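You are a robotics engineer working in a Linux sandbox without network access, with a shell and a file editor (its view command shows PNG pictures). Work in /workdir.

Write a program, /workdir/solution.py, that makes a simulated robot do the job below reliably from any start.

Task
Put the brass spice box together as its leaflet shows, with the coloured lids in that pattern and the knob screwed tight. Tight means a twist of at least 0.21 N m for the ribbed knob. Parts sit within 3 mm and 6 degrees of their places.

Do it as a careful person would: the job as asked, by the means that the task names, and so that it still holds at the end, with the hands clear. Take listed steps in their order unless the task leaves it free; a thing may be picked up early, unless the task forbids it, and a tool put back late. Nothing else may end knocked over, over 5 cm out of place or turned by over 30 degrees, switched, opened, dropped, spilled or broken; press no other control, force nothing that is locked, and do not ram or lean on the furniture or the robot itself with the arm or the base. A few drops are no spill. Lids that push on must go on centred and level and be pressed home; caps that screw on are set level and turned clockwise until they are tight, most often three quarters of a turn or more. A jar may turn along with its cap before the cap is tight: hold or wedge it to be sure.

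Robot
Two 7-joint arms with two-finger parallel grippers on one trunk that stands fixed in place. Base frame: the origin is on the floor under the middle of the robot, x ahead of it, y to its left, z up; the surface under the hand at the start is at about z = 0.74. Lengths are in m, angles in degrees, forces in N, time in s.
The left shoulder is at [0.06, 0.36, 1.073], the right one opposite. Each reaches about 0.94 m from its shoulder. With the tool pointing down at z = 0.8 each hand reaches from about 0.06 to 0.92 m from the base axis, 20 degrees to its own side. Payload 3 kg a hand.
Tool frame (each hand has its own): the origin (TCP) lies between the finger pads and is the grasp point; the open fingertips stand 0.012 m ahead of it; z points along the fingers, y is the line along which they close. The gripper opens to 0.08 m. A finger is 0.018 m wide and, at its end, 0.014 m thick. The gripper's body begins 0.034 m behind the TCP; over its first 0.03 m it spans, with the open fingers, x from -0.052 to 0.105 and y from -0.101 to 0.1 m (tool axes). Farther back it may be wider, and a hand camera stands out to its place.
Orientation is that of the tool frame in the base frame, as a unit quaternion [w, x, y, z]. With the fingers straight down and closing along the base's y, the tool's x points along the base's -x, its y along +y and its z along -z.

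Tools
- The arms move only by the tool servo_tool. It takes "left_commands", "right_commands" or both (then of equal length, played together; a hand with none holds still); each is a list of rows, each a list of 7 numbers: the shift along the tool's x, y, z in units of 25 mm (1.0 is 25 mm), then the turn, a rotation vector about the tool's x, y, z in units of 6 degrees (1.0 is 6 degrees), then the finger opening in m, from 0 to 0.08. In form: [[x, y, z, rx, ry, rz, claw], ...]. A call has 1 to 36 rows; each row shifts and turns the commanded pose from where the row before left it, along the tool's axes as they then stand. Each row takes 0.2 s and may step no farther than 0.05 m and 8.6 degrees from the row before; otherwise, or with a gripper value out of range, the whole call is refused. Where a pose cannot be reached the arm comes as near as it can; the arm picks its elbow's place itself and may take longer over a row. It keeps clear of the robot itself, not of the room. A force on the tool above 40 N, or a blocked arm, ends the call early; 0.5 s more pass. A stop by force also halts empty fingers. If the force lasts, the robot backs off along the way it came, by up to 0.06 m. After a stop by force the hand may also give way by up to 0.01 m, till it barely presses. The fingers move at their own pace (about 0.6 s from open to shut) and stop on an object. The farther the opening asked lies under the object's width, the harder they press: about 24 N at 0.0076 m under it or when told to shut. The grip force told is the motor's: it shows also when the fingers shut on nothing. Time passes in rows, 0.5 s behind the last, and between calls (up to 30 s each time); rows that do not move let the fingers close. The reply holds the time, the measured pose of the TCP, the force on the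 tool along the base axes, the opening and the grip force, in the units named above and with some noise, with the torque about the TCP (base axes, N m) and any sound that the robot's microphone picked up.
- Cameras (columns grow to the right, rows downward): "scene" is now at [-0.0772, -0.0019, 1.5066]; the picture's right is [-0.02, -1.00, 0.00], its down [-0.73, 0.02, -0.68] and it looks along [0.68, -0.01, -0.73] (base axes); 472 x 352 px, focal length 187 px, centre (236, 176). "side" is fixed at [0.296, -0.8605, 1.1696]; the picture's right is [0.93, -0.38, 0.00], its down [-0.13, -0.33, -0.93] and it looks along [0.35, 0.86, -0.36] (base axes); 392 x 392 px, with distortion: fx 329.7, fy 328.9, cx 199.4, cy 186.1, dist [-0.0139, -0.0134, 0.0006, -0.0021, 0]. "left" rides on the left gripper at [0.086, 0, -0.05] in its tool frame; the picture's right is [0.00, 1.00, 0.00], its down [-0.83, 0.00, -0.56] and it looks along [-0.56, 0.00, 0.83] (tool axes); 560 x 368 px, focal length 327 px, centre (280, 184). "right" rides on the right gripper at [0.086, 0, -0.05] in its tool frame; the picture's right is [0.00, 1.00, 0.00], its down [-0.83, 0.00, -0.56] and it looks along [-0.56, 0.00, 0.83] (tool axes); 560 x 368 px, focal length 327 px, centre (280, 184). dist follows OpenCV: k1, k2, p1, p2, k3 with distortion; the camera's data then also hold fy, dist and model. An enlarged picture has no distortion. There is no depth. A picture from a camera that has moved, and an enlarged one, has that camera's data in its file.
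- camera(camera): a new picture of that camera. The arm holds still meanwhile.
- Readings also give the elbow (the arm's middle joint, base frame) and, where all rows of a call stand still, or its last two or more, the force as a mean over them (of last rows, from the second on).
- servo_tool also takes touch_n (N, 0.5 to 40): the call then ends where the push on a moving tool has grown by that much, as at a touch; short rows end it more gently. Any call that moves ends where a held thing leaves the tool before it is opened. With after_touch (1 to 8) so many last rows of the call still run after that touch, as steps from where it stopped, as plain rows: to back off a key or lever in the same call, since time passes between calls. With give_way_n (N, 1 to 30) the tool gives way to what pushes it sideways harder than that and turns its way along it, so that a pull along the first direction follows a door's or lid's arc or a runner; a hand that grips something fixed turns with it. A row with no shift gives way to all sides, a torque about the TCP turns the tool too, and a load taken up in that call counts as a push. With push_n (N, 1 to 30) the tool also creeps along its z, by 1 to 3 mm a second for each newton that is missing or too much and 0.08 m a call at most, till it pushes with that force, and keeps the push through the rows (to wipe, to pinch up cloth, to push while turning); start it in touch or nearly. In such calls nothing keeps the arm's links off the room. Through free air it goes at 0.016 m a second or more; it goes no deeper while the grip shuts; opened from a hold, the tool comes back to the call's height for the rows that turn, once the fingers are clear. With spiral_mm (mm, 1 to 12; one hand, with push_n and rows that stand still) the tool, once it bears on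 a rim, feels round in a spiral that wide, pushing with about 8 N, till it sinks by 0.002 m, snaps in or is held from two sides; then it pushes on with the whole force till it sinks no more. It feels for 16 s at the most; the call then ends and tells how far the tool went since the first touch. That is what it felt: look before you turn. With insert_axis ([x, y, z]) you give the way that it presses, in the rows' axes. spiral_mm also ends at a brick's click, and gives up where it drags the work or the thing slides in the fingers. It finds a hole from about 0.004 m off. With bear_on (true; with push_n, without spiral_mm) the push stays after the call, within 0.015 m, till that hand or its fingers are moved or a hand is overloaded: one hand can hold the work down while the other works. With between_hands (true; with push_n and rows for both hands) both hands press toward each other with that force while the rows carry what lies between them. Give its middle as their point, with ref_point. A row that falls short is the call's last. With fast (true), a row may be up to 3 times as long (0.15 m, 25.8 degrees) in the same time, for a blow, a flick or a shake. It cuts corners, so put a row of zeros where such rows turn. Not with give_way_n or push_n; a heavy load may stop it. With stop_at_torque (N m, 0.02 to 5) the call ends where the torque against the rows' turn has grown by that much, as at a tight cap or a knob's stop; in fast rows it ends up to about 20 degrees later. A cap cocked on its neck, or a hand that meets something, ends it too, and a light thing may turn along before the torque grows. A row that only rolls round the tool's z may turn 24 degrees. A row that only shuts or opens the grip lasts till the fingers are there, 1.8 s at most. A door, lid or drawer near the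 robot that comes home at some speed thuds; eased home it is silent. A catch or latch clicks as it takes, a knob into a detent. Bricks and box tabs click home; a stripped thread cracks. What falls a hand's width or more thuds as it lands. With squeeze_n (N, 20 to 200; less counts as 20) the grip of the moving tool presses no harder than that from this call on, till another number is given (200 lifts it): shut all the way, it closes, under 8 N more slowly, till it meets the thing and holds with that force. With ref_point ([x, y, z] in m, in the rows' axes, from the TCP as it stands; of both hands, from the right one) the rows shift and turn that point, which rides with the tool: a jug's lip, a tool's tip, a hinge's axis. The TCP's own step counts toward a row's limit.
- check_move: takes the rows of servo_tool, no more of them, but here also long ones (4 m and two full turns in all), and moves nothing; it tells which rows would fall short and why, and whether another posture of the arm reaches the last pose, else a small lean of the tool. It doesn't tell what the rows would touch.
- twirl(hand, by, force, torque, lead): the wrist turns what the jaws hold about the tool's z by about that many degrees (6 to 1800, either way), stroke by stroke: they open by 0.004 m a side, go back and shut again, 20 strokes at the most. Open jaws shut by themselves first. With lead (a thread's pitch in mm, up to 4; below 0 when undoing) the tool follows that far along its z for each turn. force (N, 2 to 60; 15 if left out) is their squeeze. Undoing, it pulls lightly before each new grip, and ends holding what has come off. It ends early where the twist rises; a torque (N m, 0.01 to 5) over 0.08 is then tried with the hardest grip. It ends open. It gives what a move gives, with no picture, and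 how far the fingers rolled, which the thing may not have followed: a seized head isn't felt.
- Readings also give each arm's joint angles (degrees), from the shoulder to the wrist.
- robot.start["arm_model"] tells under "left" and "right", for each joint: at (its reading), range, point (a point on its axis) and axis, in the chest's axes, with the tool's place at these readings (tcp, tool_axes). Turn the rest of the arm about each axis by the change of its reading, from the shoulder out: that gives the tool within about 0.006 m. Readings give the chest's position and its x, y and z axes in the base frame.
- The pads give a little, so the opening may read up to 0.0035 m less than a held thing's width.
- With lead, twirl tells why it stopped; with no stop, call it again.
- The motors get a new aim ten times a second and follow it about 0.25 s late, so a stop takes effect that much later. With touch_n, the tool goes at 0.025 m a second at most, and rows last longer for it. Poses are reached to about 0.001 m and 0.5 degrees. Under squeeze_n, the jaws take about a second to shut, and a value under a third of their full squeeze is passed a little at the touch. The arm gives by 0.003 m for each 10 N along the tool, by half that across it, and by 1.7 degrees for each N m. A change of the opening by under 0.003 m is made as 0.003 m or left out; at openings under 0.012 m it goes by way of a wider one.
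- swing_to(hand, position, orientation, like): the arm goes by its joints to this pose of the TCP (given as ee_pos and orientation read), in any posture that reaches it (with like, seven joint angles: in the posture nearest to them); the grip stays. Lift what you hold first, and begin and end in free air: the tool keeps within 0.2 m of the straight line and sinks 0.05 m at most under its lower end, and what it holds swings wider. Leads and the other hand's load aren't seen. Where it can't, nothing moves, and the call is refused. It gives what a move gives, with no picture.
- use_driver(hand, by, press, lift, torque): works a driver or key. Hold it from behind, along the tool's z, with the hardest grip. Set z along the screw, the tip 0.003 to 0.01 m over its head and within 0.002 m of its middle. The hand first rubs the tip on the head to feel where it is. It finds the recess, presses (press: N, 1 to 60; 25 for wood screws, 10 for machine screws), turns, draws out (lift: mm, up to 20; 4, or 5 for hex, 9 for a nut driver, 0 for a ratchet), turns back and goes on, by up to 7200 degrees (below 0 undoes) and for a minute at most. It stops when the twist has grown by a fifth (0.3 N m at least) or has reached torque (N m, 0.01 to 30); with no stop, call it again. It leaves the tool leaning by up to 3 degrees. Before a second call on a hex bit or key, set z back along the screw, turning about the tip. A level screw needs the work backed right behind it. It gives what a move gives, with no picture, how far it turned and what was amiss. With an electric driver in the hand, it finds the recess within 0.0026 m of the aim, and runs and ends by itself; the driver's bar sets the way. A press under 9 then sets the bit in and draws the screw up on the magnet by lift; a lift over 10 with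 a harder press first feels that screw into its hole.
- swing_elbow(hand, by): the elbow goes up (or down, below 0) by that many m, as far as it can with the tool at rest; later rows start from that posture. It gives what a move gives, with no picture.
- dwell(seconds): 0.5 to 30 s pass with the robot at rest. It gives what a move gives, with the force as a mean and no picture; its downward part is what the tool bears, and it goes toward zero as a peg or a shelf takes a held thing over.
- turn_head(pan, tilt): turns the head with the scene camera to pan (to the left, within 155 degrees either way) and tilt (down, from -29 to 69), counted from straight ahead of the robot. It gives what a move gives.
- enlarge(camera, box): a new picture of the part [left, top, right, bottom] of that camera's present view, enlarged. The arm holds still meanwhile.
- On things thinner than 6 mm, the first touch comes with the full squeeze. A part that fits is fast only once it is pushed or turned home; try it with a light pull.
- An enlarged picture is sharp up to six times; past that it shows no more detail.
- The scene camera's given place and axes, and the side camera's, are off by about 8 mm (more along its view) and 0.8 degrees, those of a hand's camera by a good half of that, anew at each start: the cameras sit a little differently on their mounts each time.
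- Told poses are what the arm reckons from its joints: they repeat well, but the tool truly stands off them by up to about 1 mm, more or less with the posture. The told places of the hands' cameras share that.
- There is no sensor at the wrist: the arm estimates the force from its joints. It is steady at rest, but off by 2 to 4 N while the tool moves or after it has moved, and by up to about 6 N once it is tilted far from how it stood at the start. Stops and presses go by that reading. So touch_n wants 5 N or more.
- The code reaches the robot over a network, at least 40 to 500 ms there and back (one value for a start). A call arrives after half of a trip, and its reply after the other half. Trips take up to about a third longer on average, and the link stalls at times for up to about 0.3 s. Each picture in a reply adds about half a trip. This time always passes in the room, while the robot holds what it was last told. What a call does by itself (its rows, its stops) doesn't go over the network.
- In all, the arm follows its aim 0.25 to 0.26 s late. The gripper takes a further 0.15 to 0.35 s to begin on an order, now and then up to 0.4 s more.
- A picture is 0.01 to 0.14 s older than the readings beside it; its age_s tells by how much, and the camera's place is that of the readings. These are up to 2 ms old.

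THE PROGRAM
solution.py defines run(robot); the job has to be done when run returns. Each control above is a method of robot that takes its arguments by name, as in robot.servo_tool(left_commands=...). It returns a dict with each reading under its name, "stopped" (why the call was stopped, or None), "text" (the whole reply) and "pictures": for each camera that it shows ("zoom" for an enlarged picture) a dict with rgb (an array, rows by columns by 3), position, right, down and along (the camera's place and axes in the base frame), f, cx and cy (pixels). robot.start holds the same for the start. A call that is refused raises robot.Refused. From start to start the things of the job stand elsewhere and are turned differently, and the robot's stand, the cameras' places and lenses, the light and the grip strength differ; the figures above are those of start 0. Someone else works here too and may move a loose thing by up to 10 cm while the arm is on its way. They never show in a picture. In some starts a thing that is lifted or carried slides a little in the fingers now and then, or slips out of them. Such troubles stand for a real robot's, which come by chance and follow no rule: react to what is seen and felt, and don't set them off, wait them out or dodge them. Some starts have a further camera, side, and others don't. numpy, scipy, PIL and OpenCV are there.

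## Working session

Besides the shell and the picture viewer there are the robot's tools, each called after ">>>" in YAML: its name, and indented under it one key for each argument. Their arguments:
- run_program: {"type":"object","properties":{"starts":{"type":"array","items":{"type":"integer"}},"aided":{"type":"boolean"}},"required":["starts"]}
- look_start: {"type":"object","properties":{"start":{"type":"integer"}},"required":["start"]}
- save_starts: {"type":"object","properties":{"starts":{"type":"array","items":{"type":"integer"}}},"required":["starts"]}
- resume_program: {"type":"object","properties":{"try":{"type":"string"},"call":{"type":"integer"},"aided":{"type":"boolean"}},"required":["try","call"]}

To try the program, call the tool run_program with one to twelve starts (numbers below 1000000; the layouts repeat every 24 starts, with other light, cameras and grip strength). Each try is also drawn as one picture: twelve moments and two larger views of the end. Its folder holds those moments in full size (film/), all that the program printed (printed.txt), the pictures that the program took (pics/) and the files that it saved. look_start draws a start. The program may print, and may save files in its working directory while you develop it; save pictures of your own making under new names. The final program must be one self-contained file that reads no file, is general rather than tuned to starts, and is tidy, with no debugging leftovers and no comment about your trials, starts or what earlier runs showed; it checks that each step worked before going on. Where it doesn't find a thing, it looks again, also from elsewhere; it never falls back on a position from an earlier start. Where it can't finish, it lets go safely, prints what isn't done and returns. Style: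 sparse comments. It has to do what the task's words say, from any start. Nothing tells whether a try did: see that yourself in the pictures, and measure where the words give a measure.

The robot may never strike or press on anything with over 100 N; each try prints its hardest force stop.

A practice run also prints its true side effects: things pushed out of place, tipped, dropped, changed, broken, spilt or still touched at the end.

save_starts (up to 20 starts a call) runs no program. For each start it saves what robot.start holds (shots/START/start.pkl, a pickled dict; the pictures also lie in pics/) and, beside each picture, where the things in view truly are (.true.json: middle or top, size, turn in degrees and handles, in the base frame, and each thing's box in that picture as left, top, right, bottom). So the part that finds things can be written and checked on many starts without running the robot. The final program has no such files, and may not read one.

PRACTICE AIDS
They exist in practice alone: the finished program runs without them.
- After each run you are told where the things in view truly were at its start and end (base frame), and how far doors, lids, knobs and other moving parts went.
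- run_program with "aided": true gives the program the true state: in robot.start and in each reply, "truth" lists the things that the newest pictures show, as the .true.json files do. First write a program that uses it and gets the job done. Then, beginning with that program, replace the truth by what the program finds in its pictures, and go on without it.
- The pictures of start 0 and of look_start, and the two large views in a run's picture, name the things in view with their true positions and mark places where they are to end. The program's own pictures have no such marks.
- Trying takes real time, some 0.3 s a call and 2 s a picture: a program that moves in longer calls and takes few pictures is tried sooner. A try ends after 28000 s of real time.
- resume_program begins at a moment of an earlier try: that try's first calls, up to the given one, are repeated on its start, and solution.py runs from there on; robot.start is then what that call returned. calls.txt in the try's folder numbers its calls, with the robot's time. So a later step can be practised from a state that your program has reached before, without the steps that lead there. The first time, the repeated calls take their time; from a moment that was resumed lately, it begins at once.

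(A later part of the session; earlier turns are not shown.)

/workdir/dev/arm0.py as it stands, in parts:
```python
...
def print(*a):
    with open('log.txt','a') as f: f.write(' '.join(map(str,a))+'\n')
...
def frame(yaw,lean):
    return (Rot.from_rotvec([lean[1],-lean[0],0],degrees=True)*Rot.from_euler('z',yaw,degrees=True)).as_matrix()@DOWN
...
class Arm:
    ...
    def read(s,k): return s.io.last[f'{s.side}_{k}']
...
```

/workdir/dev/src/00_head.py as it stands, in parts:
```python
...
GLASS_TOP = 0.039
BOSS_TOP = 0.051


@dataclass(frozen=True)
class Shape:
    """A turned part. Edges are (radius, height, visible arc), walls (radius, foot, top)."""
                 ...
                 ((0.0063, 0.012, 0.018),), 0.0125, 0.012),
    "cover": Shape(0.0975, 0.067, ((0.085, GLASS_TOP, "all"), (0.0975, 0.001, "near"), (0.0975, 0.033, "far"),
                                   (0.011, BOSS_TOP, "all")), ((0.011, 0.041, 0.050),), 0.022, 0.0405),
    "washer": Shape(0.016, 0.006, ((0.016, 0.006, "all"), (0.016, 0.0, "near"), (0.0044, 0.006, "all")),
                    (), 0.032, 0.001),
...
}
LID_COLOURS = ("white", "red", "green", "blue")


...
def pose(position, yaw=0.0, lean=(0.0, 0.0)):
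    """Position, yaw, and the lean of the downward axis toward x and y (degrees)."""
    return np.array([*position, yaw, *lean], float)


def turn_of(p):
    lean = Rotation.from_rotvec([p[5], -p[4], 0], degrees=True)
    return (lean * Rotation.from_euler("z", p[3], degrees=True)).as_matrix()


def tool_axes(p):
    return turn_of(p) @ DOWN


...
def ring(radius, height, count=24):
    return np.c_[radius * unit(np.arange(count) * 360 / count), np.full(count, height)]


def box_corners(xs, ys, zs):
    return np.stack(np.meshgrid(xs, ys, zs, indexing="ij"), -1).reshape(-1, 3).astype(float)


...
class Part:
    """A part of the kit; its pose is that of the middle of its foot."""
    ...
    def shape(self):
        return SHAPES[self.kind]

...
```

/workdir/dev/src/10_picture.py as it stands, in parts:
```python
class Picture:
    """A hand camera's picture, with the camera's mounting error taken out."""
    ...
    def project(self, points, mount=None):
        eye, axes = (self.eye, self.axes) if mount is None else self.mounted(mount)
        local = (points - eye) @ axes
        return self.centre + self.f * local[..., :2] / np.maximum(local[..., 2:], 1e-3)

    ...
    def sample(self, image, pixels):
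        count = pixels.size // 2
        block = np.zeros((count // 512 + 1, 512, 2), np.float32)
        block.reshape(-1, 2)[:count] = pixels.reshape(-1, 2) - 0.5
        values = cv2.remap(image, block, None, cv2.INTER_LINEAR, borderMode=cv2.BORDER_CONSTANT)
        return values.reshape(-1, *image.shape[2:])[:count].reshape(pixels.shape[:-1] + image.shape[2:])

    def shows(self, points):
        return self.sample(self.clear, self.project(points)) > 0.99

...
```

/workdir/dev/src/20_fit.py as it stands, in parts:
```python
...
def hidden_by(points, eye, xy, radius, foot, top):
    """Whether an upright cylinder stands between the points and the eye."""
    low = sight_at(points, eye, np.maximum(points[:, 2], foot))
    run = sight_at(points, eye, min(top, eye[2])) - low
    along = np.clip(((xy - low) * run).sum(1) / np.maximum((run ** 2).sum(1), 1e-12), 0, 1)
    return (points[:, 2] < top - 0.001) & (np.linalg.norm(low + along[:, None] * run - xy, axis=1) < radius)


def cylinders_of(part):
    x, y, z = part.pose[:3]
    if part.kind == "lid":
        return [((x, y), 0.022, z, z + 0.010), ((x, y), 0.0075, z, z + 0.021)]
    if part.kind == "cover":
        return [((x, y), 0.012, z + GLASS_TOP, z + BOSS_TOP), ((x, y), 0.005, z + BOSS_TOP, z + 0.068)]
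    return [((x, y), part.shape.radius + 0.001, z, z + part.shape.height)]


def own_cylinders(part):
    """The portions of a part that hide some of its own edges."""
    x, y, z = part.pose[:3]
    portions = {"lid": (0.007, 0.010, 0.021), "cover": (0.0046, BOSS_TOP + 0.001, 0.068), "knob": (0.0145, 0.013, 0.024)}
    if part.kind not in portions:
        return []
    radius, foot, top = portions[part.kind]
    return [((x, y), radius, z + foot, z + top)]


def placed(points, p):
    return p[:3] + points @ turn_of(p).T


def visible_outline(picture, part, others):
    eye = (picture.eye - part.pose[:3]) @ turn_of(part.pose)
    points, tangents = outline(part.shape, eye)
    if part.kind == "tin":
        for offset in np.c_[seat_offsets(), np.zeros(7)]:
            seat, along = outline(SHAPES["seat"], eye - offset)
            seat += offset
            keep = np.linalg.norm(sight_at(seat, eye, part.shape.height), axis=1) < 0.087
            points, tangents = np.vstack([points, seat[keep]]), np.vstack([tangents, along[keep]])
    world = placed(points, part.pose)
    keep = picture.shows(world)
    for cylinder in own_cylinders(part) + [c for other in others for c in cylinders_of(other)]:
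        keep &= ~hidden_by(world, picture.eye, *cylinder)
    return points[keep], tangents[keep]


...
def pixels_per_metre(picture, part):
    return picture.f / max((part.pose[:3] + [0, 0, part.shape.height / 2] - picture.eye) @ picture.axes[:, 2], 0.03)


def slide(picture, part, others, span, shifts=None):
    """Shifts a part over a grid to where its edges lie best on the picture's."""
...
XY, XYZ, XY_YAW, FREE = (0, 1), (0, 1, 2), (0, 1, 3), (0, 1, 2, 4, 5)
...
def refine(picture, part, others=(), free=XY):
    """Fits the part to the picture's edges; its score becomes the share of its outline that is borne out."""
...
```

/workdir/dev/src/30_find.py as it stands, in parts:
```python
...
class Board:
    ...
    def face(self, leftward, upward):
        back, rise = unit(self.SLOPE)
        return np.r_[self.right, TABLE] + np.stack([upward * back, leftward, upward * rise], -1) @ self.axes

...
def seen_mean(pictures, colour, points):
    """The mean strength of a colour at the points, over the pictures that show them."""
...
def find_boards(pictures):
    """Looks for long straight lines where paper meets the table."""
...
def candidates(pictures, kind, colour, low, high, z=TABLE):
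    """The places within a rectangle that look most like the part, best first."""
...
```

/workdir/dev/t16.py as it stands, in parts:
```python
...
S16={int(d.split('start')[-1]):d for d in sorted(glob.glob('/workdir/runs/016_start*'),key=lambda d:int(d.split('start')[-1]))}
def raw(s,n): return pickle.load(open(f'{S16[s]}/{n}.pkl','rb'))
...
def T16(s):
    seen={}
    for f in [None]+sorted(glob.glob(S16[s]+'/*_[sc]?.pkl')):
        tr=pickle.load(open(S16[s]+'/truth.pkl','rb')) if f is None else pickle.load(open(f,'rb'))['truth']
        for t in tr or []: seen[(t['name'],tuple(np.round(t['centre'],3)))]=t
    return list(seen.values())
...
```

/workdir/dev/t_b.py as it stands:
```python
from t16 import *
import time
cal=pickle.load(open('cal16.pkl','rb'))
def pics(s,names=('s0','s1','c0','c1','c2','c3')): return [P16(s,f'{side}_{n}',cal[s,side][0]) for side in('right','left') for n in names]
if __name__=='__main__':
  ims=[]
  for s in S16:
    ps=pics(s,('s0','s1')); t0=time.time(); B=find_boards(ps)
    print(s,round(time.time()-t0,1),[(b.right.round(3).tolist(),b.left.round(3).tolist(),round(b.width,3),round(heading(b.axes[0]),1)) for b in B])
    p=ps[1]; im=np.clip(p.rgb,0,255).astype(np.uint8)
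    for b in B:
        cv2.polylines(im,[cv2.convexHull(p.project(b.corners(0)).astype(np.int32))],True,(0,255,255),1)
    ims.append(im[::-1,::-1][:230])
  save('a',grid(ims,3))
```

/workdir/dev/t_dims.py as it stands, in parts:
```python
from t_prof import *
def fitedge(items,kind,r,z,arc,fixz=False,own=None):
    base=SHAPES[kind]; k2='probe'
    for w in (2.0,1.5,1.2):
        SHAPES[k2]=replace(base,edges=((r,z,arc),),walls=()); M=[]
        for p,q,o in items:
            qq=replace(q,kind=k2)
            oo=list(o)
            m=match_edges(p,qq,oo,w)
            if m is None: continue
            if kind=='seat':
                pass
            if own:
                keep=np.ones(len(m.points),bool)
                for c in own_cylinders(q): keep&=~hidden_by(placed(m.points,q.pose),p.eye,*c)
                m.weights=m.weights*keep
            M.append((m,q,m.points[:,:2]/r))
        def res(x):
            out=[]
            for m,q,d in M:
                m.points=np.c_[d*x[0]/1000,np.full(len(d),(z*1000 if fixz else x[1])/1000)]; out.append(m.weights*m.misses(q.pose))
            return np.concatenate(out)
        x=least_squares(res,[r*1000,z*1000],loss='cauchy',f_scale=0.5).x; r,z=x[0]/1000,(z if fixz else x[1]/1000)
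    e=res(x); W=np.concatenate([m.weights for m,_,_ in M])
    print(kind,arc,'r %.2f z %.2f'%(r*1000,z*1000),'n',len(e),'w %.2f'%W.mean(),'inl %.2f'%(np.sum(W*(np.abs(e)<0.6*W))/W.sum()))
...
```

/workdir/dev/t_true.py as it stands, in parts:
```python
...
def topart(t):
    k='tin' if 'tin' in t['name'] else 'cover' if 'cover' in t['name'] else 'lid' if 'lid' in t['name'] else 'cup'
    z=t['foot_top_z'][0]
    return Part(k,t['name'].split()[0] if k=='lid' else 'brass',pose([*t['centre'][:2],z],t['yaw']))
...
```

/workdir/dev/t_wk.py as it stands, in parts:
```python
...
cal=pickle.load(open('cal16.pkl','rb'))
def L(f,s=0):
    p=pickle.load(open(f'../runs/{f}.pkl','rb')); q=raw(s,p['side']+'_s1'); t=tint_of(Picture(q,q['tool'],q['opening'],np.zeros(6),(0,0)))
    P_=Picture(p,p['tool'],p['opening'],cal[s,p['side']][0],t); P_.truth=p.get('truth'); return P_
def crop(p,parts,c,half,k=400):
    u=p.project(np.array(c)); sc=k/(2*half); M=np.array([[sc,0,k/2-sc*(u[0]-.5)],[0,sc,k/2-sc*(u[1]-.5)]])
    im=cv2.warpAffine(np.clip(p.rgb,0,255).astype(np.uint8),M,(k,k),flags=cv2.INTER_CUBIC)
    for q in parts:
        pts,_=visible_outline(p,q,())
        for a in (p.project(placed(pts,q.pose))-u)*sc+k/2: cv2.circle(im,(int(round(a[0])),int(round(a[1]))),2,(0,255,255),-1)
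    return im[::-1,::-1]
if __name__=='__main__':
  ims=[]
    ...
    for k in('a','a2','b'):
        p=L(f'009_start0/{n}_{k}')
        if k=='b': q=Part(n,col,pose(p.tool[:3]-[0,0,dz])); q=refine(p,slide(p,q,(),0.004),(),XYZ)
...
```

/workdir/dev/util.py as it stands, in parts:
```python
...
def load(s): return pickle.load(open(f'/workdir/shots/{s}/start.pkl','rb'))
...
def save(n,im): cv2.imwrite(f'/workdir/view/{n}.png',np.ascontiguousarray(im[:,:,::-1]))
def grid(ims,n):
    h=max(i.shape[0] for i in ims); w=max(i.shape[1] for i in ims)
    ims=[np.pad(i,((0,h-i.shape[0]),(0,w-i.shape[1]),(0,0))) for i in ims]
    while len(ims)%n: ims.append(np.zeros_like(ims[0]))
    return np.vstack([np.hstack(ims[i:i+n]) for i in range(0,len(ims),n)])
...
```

View /workdir/view/a.png

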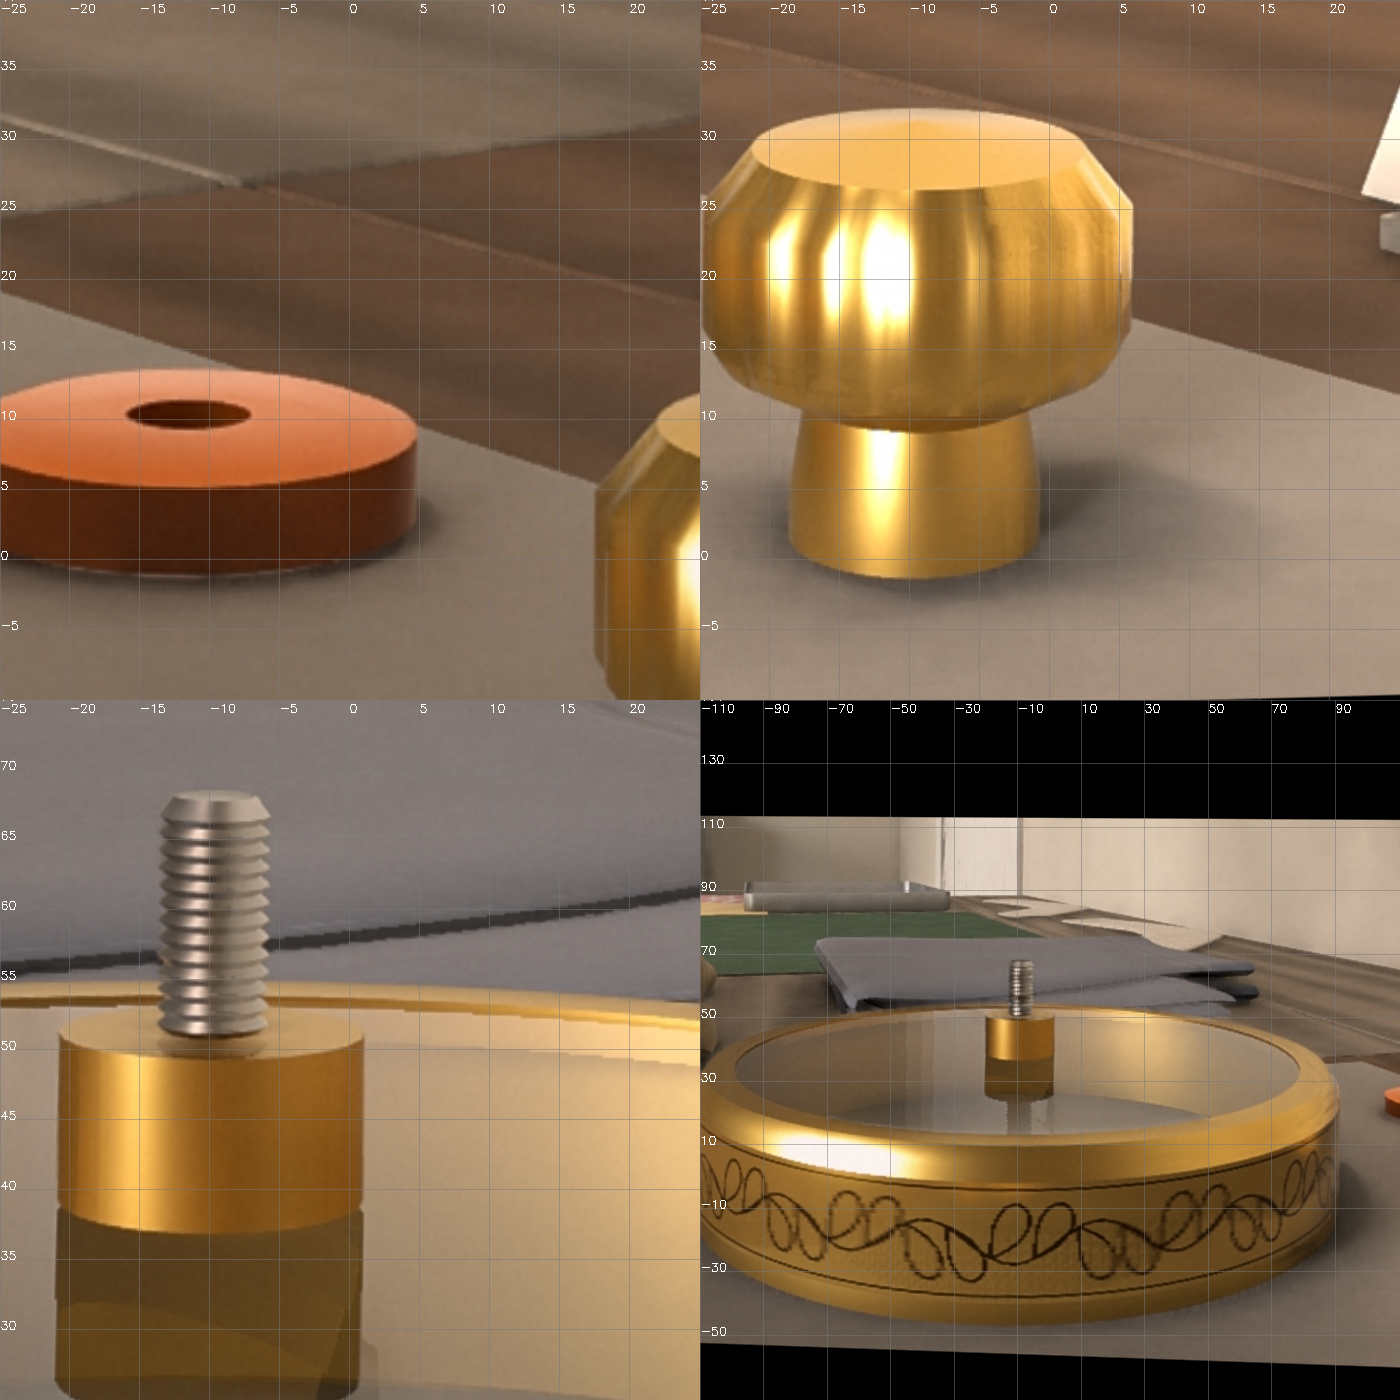

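```bash
cd /workdir/dev && python - <<'EOF'
s=open('src/00_head.py').read()
old=s[s.index('    "washer": Shape('):s.index('}\nLID_COLOURS')]
new='''    "washer": Shape(0.0165, 0.007, ((0.0164, 0.006, "all"), (0.0164, 0.0, "near"), (0.0045, 0.007, "all")),
                    (), 0.033, 0.0012),
    "knob": Shape(0.0155, 0.029, ((0.012, 0.028, "all"), (0.009, 0.0, "near")),
                  ((0.0153, 0.016, 0.023), (0.0089, 0.001, 0.004)), 0.031, 0.011),
'''
open('src/00_head.py','w').write(s.replace(old,new))
EOF
cat > t_d2.py <<'EOF'
from t_wk import *
from t_b import pics
src=open('t_dims.py').read(); exec(src[src.index('def fitedge'):src.index("if __name__")])
print([t for t in T16(0) if 'cover' in t['name']][0])
items=[]
for s in S16:
    q=[topart(t) for t in T16(s) if 'cover' in t['name']][0]
    for p in pics(s):
        if p.shows(q.pose[:3]+ring(0.09,0.03)).mean()>0.5: items.append((p,refine(p,slide(p,q,(),0.003)),[]))
print(len(items),np.mean([i[1].score for i in items]))
for e in ((0.085,0.039,'all'),(0.085,0.039,'near'),(0.085,0.039,'far'),(0.093,0.038,'all'),(0.093,0.038,'near'),(0.0975,0.033,'far'),(0.0975,0.033,'near'),(0.0975,0.001,'near'),(0.093,0.0,'far'),(0.011,0.051,'near'),(0.011,0.039,'near'),(0.0035,0.0677,'all')): fitedge(items,'cover',*e)
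ims=[]
for n,col,dz in(('washer','orange',0.0145),('knob','brass',0.023)):
    for k in('a','a2','b'):
        p=L(f'009_start0/{n}_{k}')
        if k=='b': q=Part(n,col,pose(p.tool[:3]-[0,0,dz])); q=refine(p,slide(p,q,(),0.004),(),XYZ)
        else:
            q=candidates([p],n,col,(0.7,0.1),(0.8,0.3))[0]; q=refine(p,slide(p,q,(),0.005))
        print(n,k,q.pose[:3].round(4),round(q.score,2),(q.pose[:3]-p.tool[:3]).round(4)); ims.append(crop(p,[q],q.pose[:3]+[0,0,q.shape.height/2],0.024*pixels_per_metre(p,q)))
save('a',grid(ims,3))
EOF
python t_d2.py
```

```text
{'name': 'glazed cover', 'centre': [0.598, 0.251, 0.773], 'size': [0.195, 0.195, 0.067], 'yaw': -89.0, 'tilt': 0, 'foot_top_z': [0.74, 0.807]}
37 0.7165587173925864
cover all r 85.25 z 38.97 n 3117 w 0.99 inl 0.96
cover near r 85.24 z 38.91 n 1198 w 1.00 inl 0.91
cover far r 85.18 z 39.07 n 1778 w 0.98 inl 0.98
cover all r 93.77 z 39.11 n 2929 w 0.90 inl 0.87
cover near r 94.27 z 39.79 n 1101 w 0.79 inl 0.80
cover far r 96.33 z 34.02 n 1757 w 0.67 inl 0.63
cover near r 96.56 z 31.77 n 1096 w 0.77 inl 0.86
cover near r 96.58 z 1.51 n 1139 w 0.75 inl 0.79
cover far r 93.05 z 2.07 n 2208 w 0.39 inl 0.81
cover near r 11.19 z 51.06 n 317 w 0.85 inl 0.96
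cover near r 10.76 z 39.13 n 228 w 0.98 inl 0.97
cover all r 2.80 z 67.96 n 662 w 0.90 inl 0.91
washer a [0.7691 0.2683 0.74  ] 0.69 [ 0.0049  0.0084 -0.09  ]
washer a2 [0.7684 0.2679 0.74  ] 0.58 [ 0.0046  0.008  -0.0802]
washer b [0.7636 0.2606 0.8691] 0.99 [ 0.0003  0.0002 -0.0111]
knob a [0.7494 0.1768 0.74  ] 0.8 [ 0.0059  0.0057 -0.0904]
knob a2 [0.7492 0.1768 0.74  ] 0.83 [ 0.0055  0.0055 -0.0801]
knob b [0.7438 0.1714 0.8568] 0.96 [-0.0002  0.0001 -0.0244]
```

View /workdir/view/a.png

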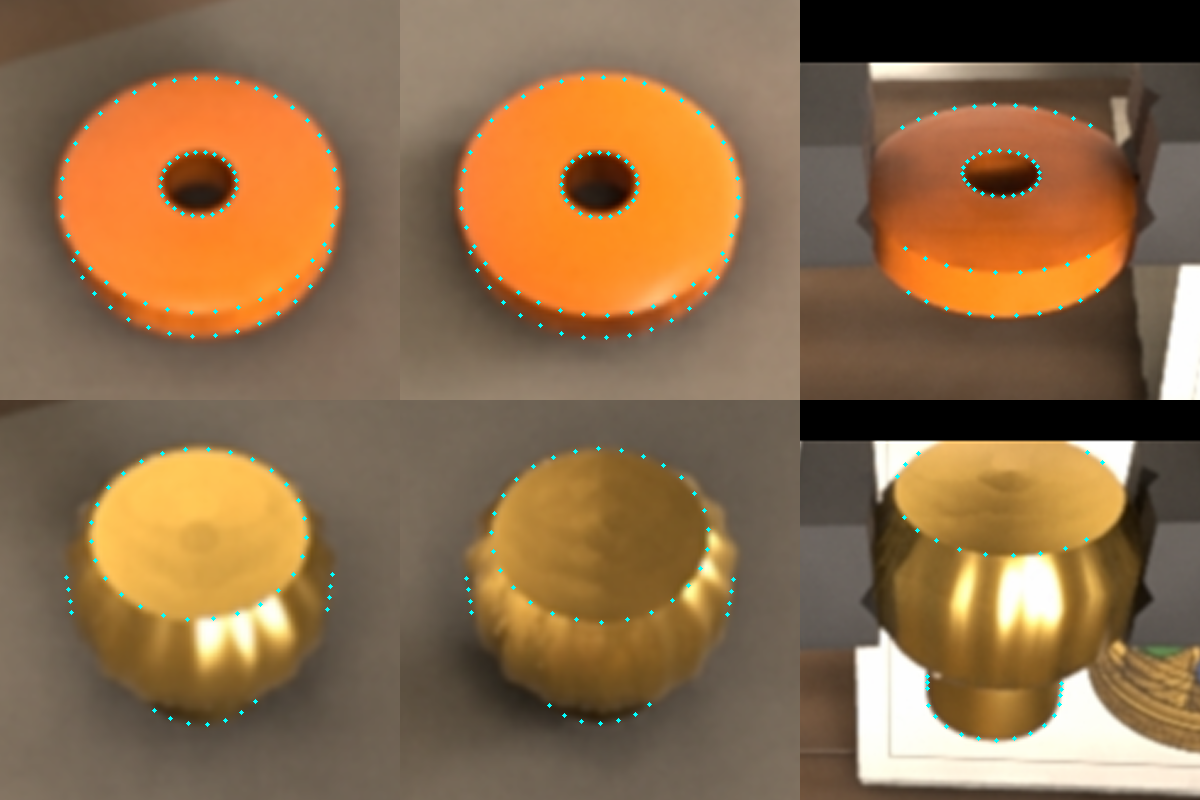

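```bash
cd /workdir/dev && cat e5h.py | head -50; grep -n "" ../runs/009_start0/log.txt | sed -n 1,14p | cut -c1-200
```

```text
def run(robot):
    io=IO(robot); L,R=Arm(io,'left'),Arm(io,'right')
    def shot(a,name):
        r=io.call('camera',camera=a.side); p=r['pictures'][a.side]; p['side']=a.side; p['tool']=a.pose(); p['opening']=a.read('opening'); p['truth']=r.get('truth')
        pickle.dump(p,open(name+'.pkl','wb')); return p
    def cov(p): return [(t['name'][-5:],t['centre'],t['yaw'],t['tilt']) for t in p['truth'] if 'cover' in t['name'] or 'tin' in t['name']]
    def txt(r): return [l for l in r['text'].split('\n') if not l.startswith(('left_','right_','stops so','chest','head','clock','left joints','right joints'))]
    a=L; stud=np.array([0.485,-0.001])
    def take(xy,zg,name):
        xy=np.array(xy)
        a.move(pose([*xy,0.88],-20),claw=0.06);a.move(pose([*xy,0.83],-20),claw=0.06,hold=1); shot(a,name+'_a')
        a.move(pose([*xy,0.82],-90),hold=1); shot(a,name+'_a2'); a.move(pose([*xy,zg],-90),step=0.01); a.move(a.aim,claw=0); a.move(a.aim,claw=0.06)
        a.move(pose([*xy,0.80],-90)); a.move(pose([*xy,0.80],0)); a.move(pose([*xy,zg],0),step=0.01); a.move(a.aim,claw=0)
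        a.move(pose([*xy,0.88],0),step=0.02); shot(a,name+'_b')
        if a.read('opening')<0.01: take(xy,zg,name)
    take([0.764,0.260],0.7545,'washer')
    a.move(pose([*(stud+[0.03,0]),0.86],0),hold=1); shot(a,'washer_c')
    a.move(pose([*stud,0.86],0)); a.move(pose([*stud,0.847],0),hold=1); shot(a,'washer_d')
    r=a.move(pose([*stud,0.824],0),step=0.002,touch_n=6)
    if a.pose()[2]>0.832:
        r=io.call('servo_tool',left_commands=[[0,0,0,0,0,0,0.0]]*3,push_n=6,spiral_mm=3); print(txt(r),a.pose().round(4)); a.aim=a.pose()
    shot(a,'washer_e'); a.move(a.aim,claw=0.05); a.move(pose([*stud,0.88],0)); print(cov(shot(a,'washer_f')))
    take([0.744,0.171],0.763,'knob')
    a.move(pose([*(stud+[0.03,0]),0.87],0),hold=1); shot(a,'knob_c')
    a.move(pose([*stud,0.87],0)); a.move(pose([*stud,0.858],0),hold=1); shot(a,'knob_d')
    r=a.move(pose([*stud,0.84],0),step=0.002,touch_n=6); shot(a,'knob_e')
1:move left [0.764, 0.26, 0.88, -20.0, 0.0, 0.0] err [ 0.1 -0.5  0. ] [-0.28 -0.13 -0.09] F [-0.9, -1.5, 1.8] -0.06 op 0.0597 0.1 None t 340.1 [11.3, 41.1, -4.0, 86.7, 3.4, 52.4, -14.1]
2:move left [0.764, 0.26, 0.83, -20.0, 0.0, 0.0] err [ 0.2 -0.1  0. ] [-0.17  0.02  0.11] F [0.6, -1.1, 0.8] -0.13 op 0.0597 0.1 None t 341.4 [11.1, 45.8, -3.7, 86.6, 3.5, 47.7, -14.0]
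3:move left [0.764, 0.26, 0.82, -90.0, 0.0, 0.0] err [-0.2 -0.1  0.2] [ 0.   -0.08 -0.08] F [-0.8, -1.0, 0.4] 0.11 op 0.0597 0.1 None t 344.4 [0.2, 47.2, 9.7, 86.3, -9.6, 47.4, -76.6]
4:move left [0.764, 0.26, 0.7535, -90.0, 0.0, 0.0] err [ 0.3 -0.9 -0.1] [ 0.08 -0.08 -0.08] F [-0.7, -0.7, 0.3] -0.1 op 0.0597 0.1 None t 346.1 [1.8, 54.8, 7.7, 83.3, -9.1, 42.6, -76.9]
5:move left [0.764, 0.26, 0.7535, -90.0, 0.0, 0.0] err [ 0.2 -0.7 -0.2] [ 0.08  0.   -0.16] F [-0.5, -0.8, 0.5] -0.18 op 0.03 23.9 None t 347.8 [1.8, 54.8, 7.7, 83.4, -9.1, 42.5, -76.8]
6:move left [0.764, 0.26, 0.7535, -90.0, 0.0, 0.0] err [ 0.3 -0.7 -0.2] [ 0.08  0.   -0.16] F [-0.3, -0.7, 0.1] -0.17 op 0.06 0.1 None t 349.3 [1.8, 54.8, 7.7, 83.4, -9.1, 42.5, -76.8]
7:move left [0.764, 0.26, 0.8, -90.0, 0.0, 0.0] err [-0.2 -0.4 -1. ] [ 0.08 -0.08 -0.08] F [-0.7, -1.7, -1.0] -0.2 op 0.06 0.1 None t 350.3 [1.2, 49.3, 8.4, 85.8, -8.8, 45.6, -77.0]
8:move left [0.764, 0.26, 0.8, 0.0, 0.0, 0.0] err [0.2 0.1 0.1] [ 0.11 -0.23 -0.23] F [-0.5, -2.2, 1.2] -0.02 op 0.06 0.0 None t 353.4 [14.3, 49.3, -7.7, 85.6, 8.4, 45.9, 3.5]
9:move left [0.764, 0.26, 0.7535, 0.0, 0.0, 0.0] err [-0.2  0.1 -0.7] [ 0.   -0.34 -0.11] F [-0.8, -1.6, 2.4] -0.04 op 0.06 0.0 stopped in row 3 (left hand): the force on the tool passed its limit at 
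10:   !! ["left joints allow a turn about the tool's z of: [240.0, -130.0]", 'stops so far: 1, the hardest at 40 N', 'stopped in row 3 (left hand): the force on the tool passed its limit at 40 N (the 
11:move left [0.7638, 0.2601, 0.7528, 0.0, -0.3438, -0.1146] err [-0.1  0.2 -0.1] [0. 0. 0.] F [-0.8, -1.4, 2.8] -0.03 op 0.03 24.5 None t 356.5 [13.7, 54.7, -7.0, 83.3, 8.7, 42.8, 3.3]
12:move left [0.764, 0.26, 0.88, 0.0, 0.0, 0.0] err [-0.7  0.4  0.2] [ 0.   -0.11 -0.11] F [-1.0, -0.5, -0.3] -0.11 op 0.03 24.0 None t 358.5 [14.6, 41.1, -8.1, 87.0, 6.9, 52.5, 4.2]
13:move left [0.515, -0.001, 0.86, 0.0, 0.0, 0.0] err [-0.5  0.1  0.4] [ 0.   -0.11 -0.11] F [0.7, 0.0, 0.0] 0.05 op 0.03 23.6 None t 361.7 [40.9, 23.3, -2.5, 120.9, 2.0, 35.9, 37.0]
14:move left [0.485, -0.001, 0.86, 0.0, 0.0, 0.0] err [ 0.1  1.  -0.2] [ 0.   -0.11 -0.11] F [-0.8, 0.6, -0.7] -0.05 op 0.03 24.2 None t 362.8 [42.4, 20.3, -2.1, 126.0, 1.6, 33.7, 39.1]
```

```bash
cd /workdir/dev && tail -n +27 e5h.py; echo ------; cat e6h.py; echo ------; cat e7.py; grep -n "stroke\|diff" ../runs/015_start0/log.txt | cut -c1-220 | head -30
```

```text
------
    d=unit(-90); tilt=78; lean=-d*tilt; yaw=-90
    tip=np.array([*(stud+0.086*d),0.801+0.009]); z=frame(yaw,lean)[:,2]
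    R.move(pose([0.48,-0.3,0.95],-60),claw=0.0)
    g=pose(tip-0.012*z+[0,-0.03,0.03],yaw,lean); R.move(g); shot(R,'r0')
    g=pose(tip-0.012*z+[0,0,0.012],yaw,lean); R.move(g)
    r=io.call('camera',camera='scene'); pickle.dump(r['pictures']['scene'],open('scene.pkl','wb'))
    g=g.copy(); g[2]-=0.03; R.move(g,step=0.004,touch_n=8); shot(R,'r1')
    Rm=frame(R.aim[3],R.aim[4:]); ax=Rm.T@[0,0,-1]
    r=io.call('servo_tool',right_commands=[[0,0,0,0,0,0,0.0]]*8,push_n=12,insert_axis=[float(v) for v in ax],bear_on=True); print(txt(r),R.pose().round(4),R.read('wrist_force'),R.read('elbow'))
------
    tz=lambda:a.read('wrist_torque')[2]
    def rows(rs,**kw):
        r=io.call('servo_tool',left_commands=[[0,0,float(z),0,0,float(t)/6,float(c)] for z,t,c in rs],**kw); return r
    # yaw 0 now
    dz=0.000625/0.025
    for k in range(11):
        n=3 if k==0 else 8
        r=rows([(dz if k else 0,0,0)]+[(0,22.5,0)]*n); t1=tz(); F=a.read('wrist_force'); p=a.pose()
        r2=rows([(0,0,0.04)]); t2=tz()
        print(k,p.round(4).tolist(),F,t1,t2,txt(r),a.read('joint angles'),r['clock'],cov(shot(a,f's{k}'))[-1][1:3])
        rows([(0,-22.5,0.04)]*8+[(0,0,0.04),(0,0,0)])
    for st in range(3):
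        for i in range(10):
            r=rows([(0,6,0)]*3); t1=tz(); F=R.read('wrist_force'); y1=a.pose()[3]; op=a.read('opening'); sx=txt(r)
            p=a.cam(f'z{st}_{i}',box=[230,240,340,345])
            r=rows([(0,0,0.04)]); t2=tz(); F2=R.read('wrist_force'); y2=a.pose()[3]
            r=rows([(0,0,0)]); t3=tz()
            print(st,i,'yaw %.2f %.2f'%(y1,y2),'tz',t1,t2,t3,'d %.2f'%(t1-t2),'Fx',F[0],F2[0],'op',op,'z',a.pose()[2],sx,cov(shot(a,'tmp'))[-1][2])
        rows([(0,0,0.04)]+[(0,-22.5,0.04)]*8+[(0,0,0.04),(0,0,0)])
```

```bash
cd /workdir/dev && cat > t_v.py <<'EOF'
from t16 import *
save('a',grid([raw(s,'left_s1')['rgb'][::-1,::-1][:260] for s in (4,8,22,15)],2))
EOF
python t_v.py
```

```text
(no output)
```

View /workdir/view/a.png

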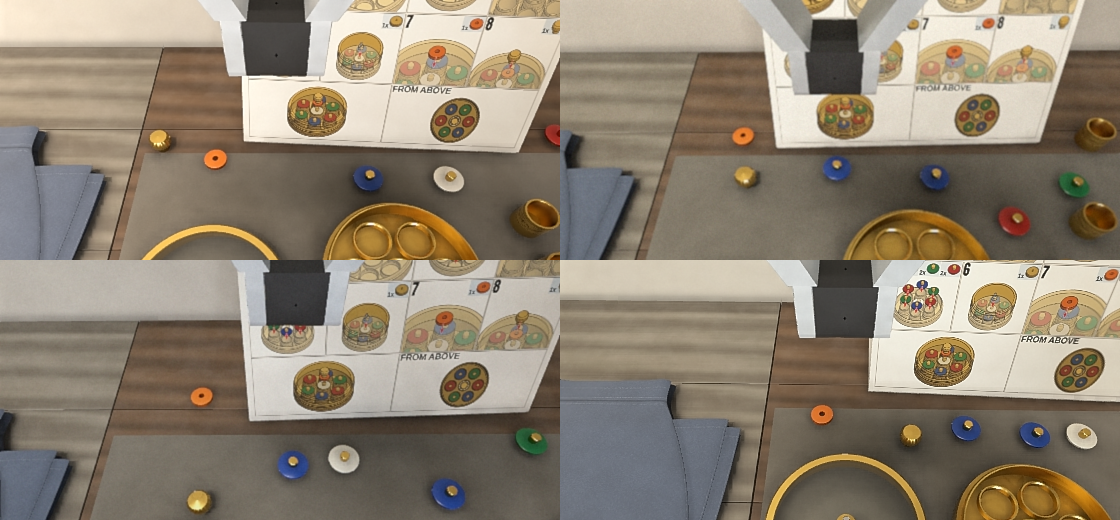

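```bash
cd /workdir/dev && cat > t_v.py <<'EOF'
from t_b import *
ims=[]
for s in (0,9,15,8,17,5):
    ps=pics(s,('s0','s1')); B=find_boards(ps); b=B[0]
    u,v=np.meshgrid(np.arange(0.22,0,-0.001),np.arange(0.12,0,-0.001)); X=b.face(u,v)
    row=[]
    for p in (ps[1],ps[3]): row.append(p.sample(p.rgb,p.project(X)).astype(np.uint8))
    row.append((np.stack([seen_mean(ps,c,X)[0] for c in('red','green','blue')],-1)*255).astype(np.uint8))
    ims.append(cv2.resize(np.hstack(row),None,fx=1.3,fy=1.3))
    u,v=np.meshgrid(np.linspace(0.1,0.9,30),np.linspace(0.02,0.15,20))
    for b in B:
        m,seen=seen_mean(ps,'any',b.face(u*b.width,v)); print(s,b.right,round(m[seen].mean(),3),seen.mean().round(2))
save('a',grid(ims,2))
EOF
python t_v.py
```

```text
0 [ 0.81  -0.218] 0.564 0.95
0 [ 0.816 -0.626] 0.457 0.54
9 [ 0.796 -0.014] 0.296 0.89
9 [ 0.816 -0.602] 0.128 0.9
15 [ 0.866 -0.262] 0.457 0.93
8 [ 0.876 -0.13 ] 0.397 0.88
8 [ 0.868 -0.634] 0.068 0.87
8 [0.92  0.474] 0.0 0.89
17 [ 0.874 -0.21 ] 0.434 1.0
17 [ 0.864 -0.634] 0.131 0.58
5 [ 0.822 -0.214] 0.608 0.96
```

View /workdir/view/a.png

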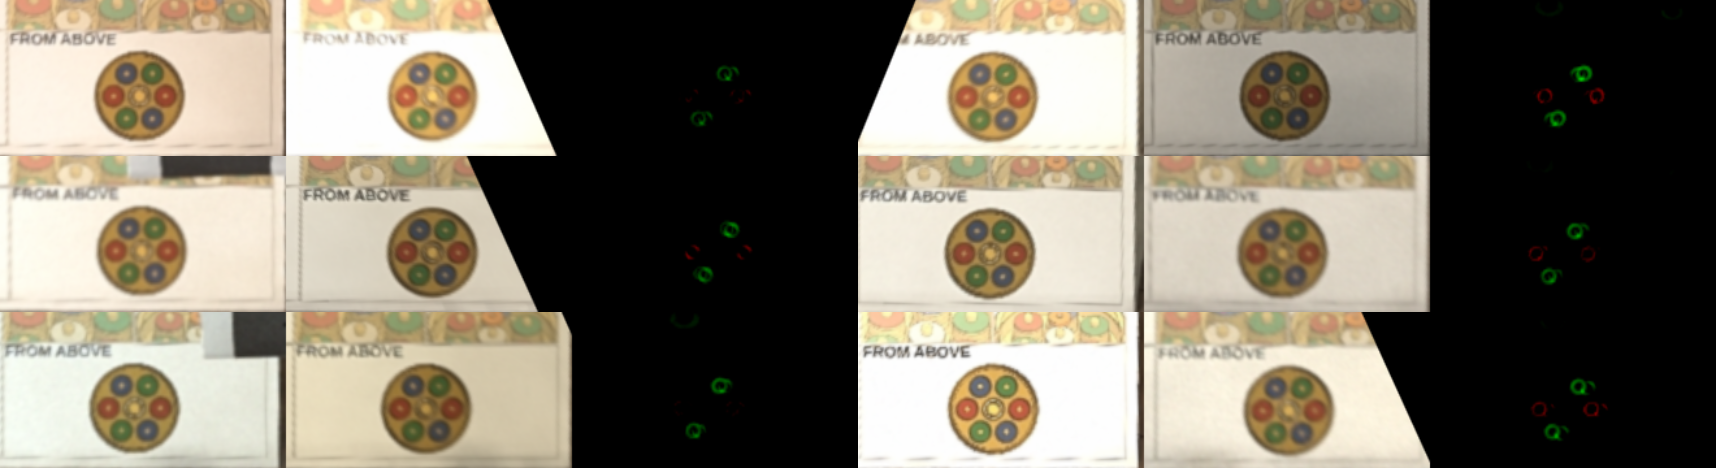

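```bash
cd /workdir/dev && python - <<'EOF'
s=open('src/00_head.py').read()
old=s[s.index('    "cover": Shape('):s.index('    "washer": Shape(')]
new='''    "cover": Shape(0.0975, STUD_TOP, ((0.0852, GLASS_TOP, "all"), (0.094, GLASS_TOP, "all"), (0.0968, 0.0015, "near"),
                                      (0.0966, 0.032, "near"), (0.011, BOSS_TOP, "all"), (0.011, GLASS_TOP, "near")),
                   ((0.011, 0.041, 0.050),), 0.022, 0.0405),
    "stud": Shape(0.011, STUD_TOP, ((0.011, BOSS_TOP, "all"), (0.011, GLASS_TOP, "near"), (0.003, STUD_TOP, "far")),
                  ((0.011, 0.041, 0.050), (0.0038, 0.053, 0.066))),
'''
s=s.replace(old,new).replace("BOSS_TOP = 0.051\n","BOSS_TOP = 0.051\nSTUD_TOP = 0.068\n")
open('src/00_head.py','w').write(s)
s=open('src/20_fit.py').read()
s=s.replace('''    portions = {"lid": (0.007, 0.010, 0.021), "cover": (0.0046, BOSS_TOP + 0.001, 0.068), "knob": (0.0145, 0.013, 0.024)}''','''    stud = (0.0046, BOSS_TOP + 0.001, STUD_TOP)
    portions = {"lid": (0.007, 0.010, 0.021), "cover": stud, "stud": stud, "knob": (0.0145, 0.013, 0.024)}''')
s=s.replace('''    for cylinder in own_cylinders(part) + [c for other in others for c in cylinders_of(other)]:
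        keep &= ~hidden_by(world, picture.eye, *cylinder)
''','''    for cylinder in own_cylinders(part):
        keep &= ~hidden_by(points, eye, *cylinder) | (np.hypot(*points.T[:2]) < cylinder[1] - 0.0005) & (points[:, 2] > cylinder[2])
    for cylinder in [c for other in others for c in cylinders_of(other)]:
        keep &= ~hidden_by(world, picture.eye, *cylinder)
''')
old=s[s.index('def own_cylinders'):s.index('def placed')]
new='''def hides_itself(part, points, eye):
    """Whether a part's upper portion hides points of its own, all in the part's frame."""
    stud = (0.0046, BOSS_TOP + 0.001, STUD_TOP)
    portions = {"lid": (0.007, 0.011, 0.021), "cover": stud, "stud": stud, "knob": (0.0145, 0.013, 0.024)}
    if part.kind not in portions:
        return np.zeros(len(points), bool)
    radius, foot, top = portions[part.kind]
    return (points[:, 2] < foot) & hidden_by(points, eye, (0, 0), radius, foot, top)


'''
s=s.replace(old,new)
old=s[s.index('    keep = picture.shows(world)'):s.index('    for cylinder in [c for other')]
s=s.replace(old,'    keep = picture.shows(world) & ~hides_itself(part, points, eye)\n').replace("z + 0.068)]","z + STUD_TOP)]")
s+='''def fit_held(picture, part):
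    """Fits a part between the fingers, where it may have slid along the pads or swung about the line of closing."""
    line = np.linspace(-0.009, 0.009, 19)
    shifts = box_corners(line, (-0.001, 0.0, 0.001), line) @ tool_axes(picture.tool).T
    trials = [refine(picture, refine(picture, start, (), XYZ), (), FREE) for start in (part, slide(picture, part, (), 0, shifts))]
    return trials[trials[1].score > trials[0].score + 0.05]


'''
open('src/20_fit.py','w').write(s)
EOF
cat > t_h.py <<'EOF'
from t_wk import *
true=pickle.load(open('truecal.pkl','rb'))
for s in (0,21):
  for n,dz in [(f'cup{k}',0.032) for k in (0,2,4,6)]+[(f'lid{k}',0.024) for k in (0,2,3,5)]+[('cover',0.0525)]+([('washer',0.0128),('knob',0.023)] if s==0 else []):
    o=[]
    for k in 'bcd':
        f=f'../runs/{"009" if n in("washer","knob") else "008"}_start{s}/{n}_{k}.pkl'
        try: p=pickle.load(open(f,'rb'))
        except: continue
        if (s,p['side']) in cal: m=cal[s,p['side']][0]
        elif p['side']=='right': m=true[s]
        else: continue
        P_=Picture(p,p['tool'],p['opening'],m,(0,0)); R=tool_axes(P_.tool)
        q=fit_held(P_,Part(n.rstrip('0123456'),'brass',pose(P_.tool[:3]-[0,0,dz+(0.007 if n=='cup6' else 0)],P_.tool[3])))
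        off=(q.pose[:3]-P_.tool[:3])@R*1000; ax=np.degrees(turn_of(q.pose)[:,2]@R)
        o.append(f"{off.round(1)} {ax[:2].round(1)} {q.score:.2f}")
    print(s,n,' | '.join(o))
EOF
python t_h.py
```

```text
0 cup0 [-0.7  0.5 32. ] [0.7 0.5] 0.91 | [-0.6  0.3 32.9] [0.7 0.4] 0.94 | [-0.2  0.8 32. ] [0.6 0.4] 0.93
0 cup2 [-2.2  0.7 31.3] [0.6 0.6] 0.96 | [-2.4  0.4 32.4] [0.3 0.6] 0.95 | [-2.3  0.2 31.7] [0.5 0.6] 0.79
0 cup4 [-0.8  0.1 30.4] [0.1 0.7] 0.94 | [-0.3  0.5 29.9] [0.4 0.7] 0.88 | [-0.3  0.7 29.9] [0.3 0.7] 0.84
0 cup6 [-2.3  0.8 36.6] [ 0.6 -0.5] 0.93 | [-2.2  0.9 36.6] [ 0.3 -0.6] 0.89 | [-2.1  1.1 36.5] [ 0.5 -0.5] 0.91
0 lid0 [-1.5  0.7 22.3] [ 0.5 -0.3] 0.62 | [-0.3 -0.2 22.7] [1.8 2.5] 0.61 | [-1.3 -0.1 22.7] [3.9 1.3] 0.61
0 lid2 [-0.7  1.3 22. ] [ 4.9 -1. ] 0.64 | [-0.8  0.5 22.6] [-0.9 -0.6] 0.70 | [-0.7  1.1 23. ] [-1.  -2.2] 0.75
0 lid3 [-0.5  0.9 22.6] [-0.4 -0.3] 0.70 | [ 0.1  1.4 23. ] [-0.2 -2.4] 0.72 | [ 0.2  1.2 23. ] [ 0.  -2.2] 0.71
0 lid5 [-0.3  0.8 22. ] [-1.4  0. ] 0.74 | [-1.2  1.1 22.9] [-0.4 -1.5] 0.78 | [-0.5 -0.3 22.9] [4.6 2. ] 0.66
0 cover [ 0.7  0.4 53.3] [-0. -0.] 0.87 | [ 0.9 -0.1 53.1] [ 0. -0.] 0.86 | [ 0.6  0.3 53.3] [0. 0.] 0.86
0 washer [ 0.1  0.2 10.8] [-0.2  0. ] 0.99 | [-0.4  0.4 10.9] [-0.2 -0. ] 1.00 | [-0.1  0.1 10.7] [-0.9 -0.3] 0.97
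0 knob [ 0.4  0.4 24.3] [ 0.1 -0.8] 1.00 | [ 0.8  0.5 23.8] [ 0.2 -1. ] 0.92 | [ 0.6  0.7 23.7] [ 0.2 -0.9] 0.94
21 cup0 [ 1.8  1.2 32.2] [-2.1 -1.5] 0.16 | [ 0.2 -1.1 36.7] [1.8 0.2] 0.25 | [-0.9 -0.  37.4] [-0.2 -0.8] 0.52
21 cup2 [-1.5 -0.8 31.8] [0.3 0.4] 0.98 | [-1.3 -1.2 32. ] [0.3 0.4] 0.92 | [-1.1 -1.1 31.6] [0.3 0.4] 0.86
21 cup4 [-0.7 -0.7 31.9] [0.6 0.3] 0.87 | [-0.8 -0.6 32.2] [0.3 0.3] 0.99 | [-0.8 -0.6 32.1] [0.3 0.2] 0.92
21 cup6 [-0.6  0.1 40.5] [ 0.3 -0. ] 0.86 | [-0.3 -0.5 40.6] [0.2 0.1] 0.95 | [-0.4 -0.6 40.3] [0.2 0.1] 0.97
21 lid0 [ 0.4 -0.2 24.9] [-2.1  0.3] 0.91 | [ 0.8 -0.4 25.3] [-2.5 -0.2] 0.89 | [ 0.8 -0.3 25.2] [-2.2  0.1] 0.91
21 lid2 
21 lid3 [-0.   0.2 24. ] [-1.4 -0.7] 0.74 | [ 0.9 -0.4 23.6] [-0.2  0. ] 0.87 | [ 0.9 -0.1 24.6] [-2.4 -0.5] 0.81
21 lid5 [-0.7 -0.5 25.3] [-1.1  0.7] 0.90 | [-0.5 -0.4 25.5] [-2.5  0.5] 0.95 | [ 0.2 -0.5 24.9] [-2.6  0.5] 0.82
21 cover 
```

```bash
cd /workdir/dev && cat > t_v.py <<'EOF'
from t_wk import *
true=pickle.load(open('truecal.pkl','rb')); ims=[]
for s,n,k,dz in ((21,'cup0','b',.032),(21,'cup0','c',.032),(21,'cup0','d',.032),(21,'lid0','c',.024),(0,'lid0','b',.024),(0,'lid0','c',.024),(0,'lid2','b',.024),(0,'lid5','d',.024)):
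        p=pickle.load(open(f'../runs/008_start{s}/{n}_{k}.pkl','rb'))
        m=cal[s,p['side']][0] if (s,p['side']) in cal else true[s]
        P_=Picture(p,p['tool'],p['opening'],m,(0,0))
        q=fit_held(P_,Part(n.rstrip('0123456'),'brass',pose(P_.tool[:3]-[0,0,dz],P_.tool[3])))
        ims.append(crop(P_,[q],q.pose[:3]+[0,0,q.shape.height/2],85)); print(p['side'],p['opening'])
save('a',grid(ims,4))
EOF
python t_v.py | tr '\n' ' '
```

```text
right 0.0 right 0.0 right 0.0 right 0.0105 right 0.0118 right 0.0118 right 0.0118 right 0.0118 
```

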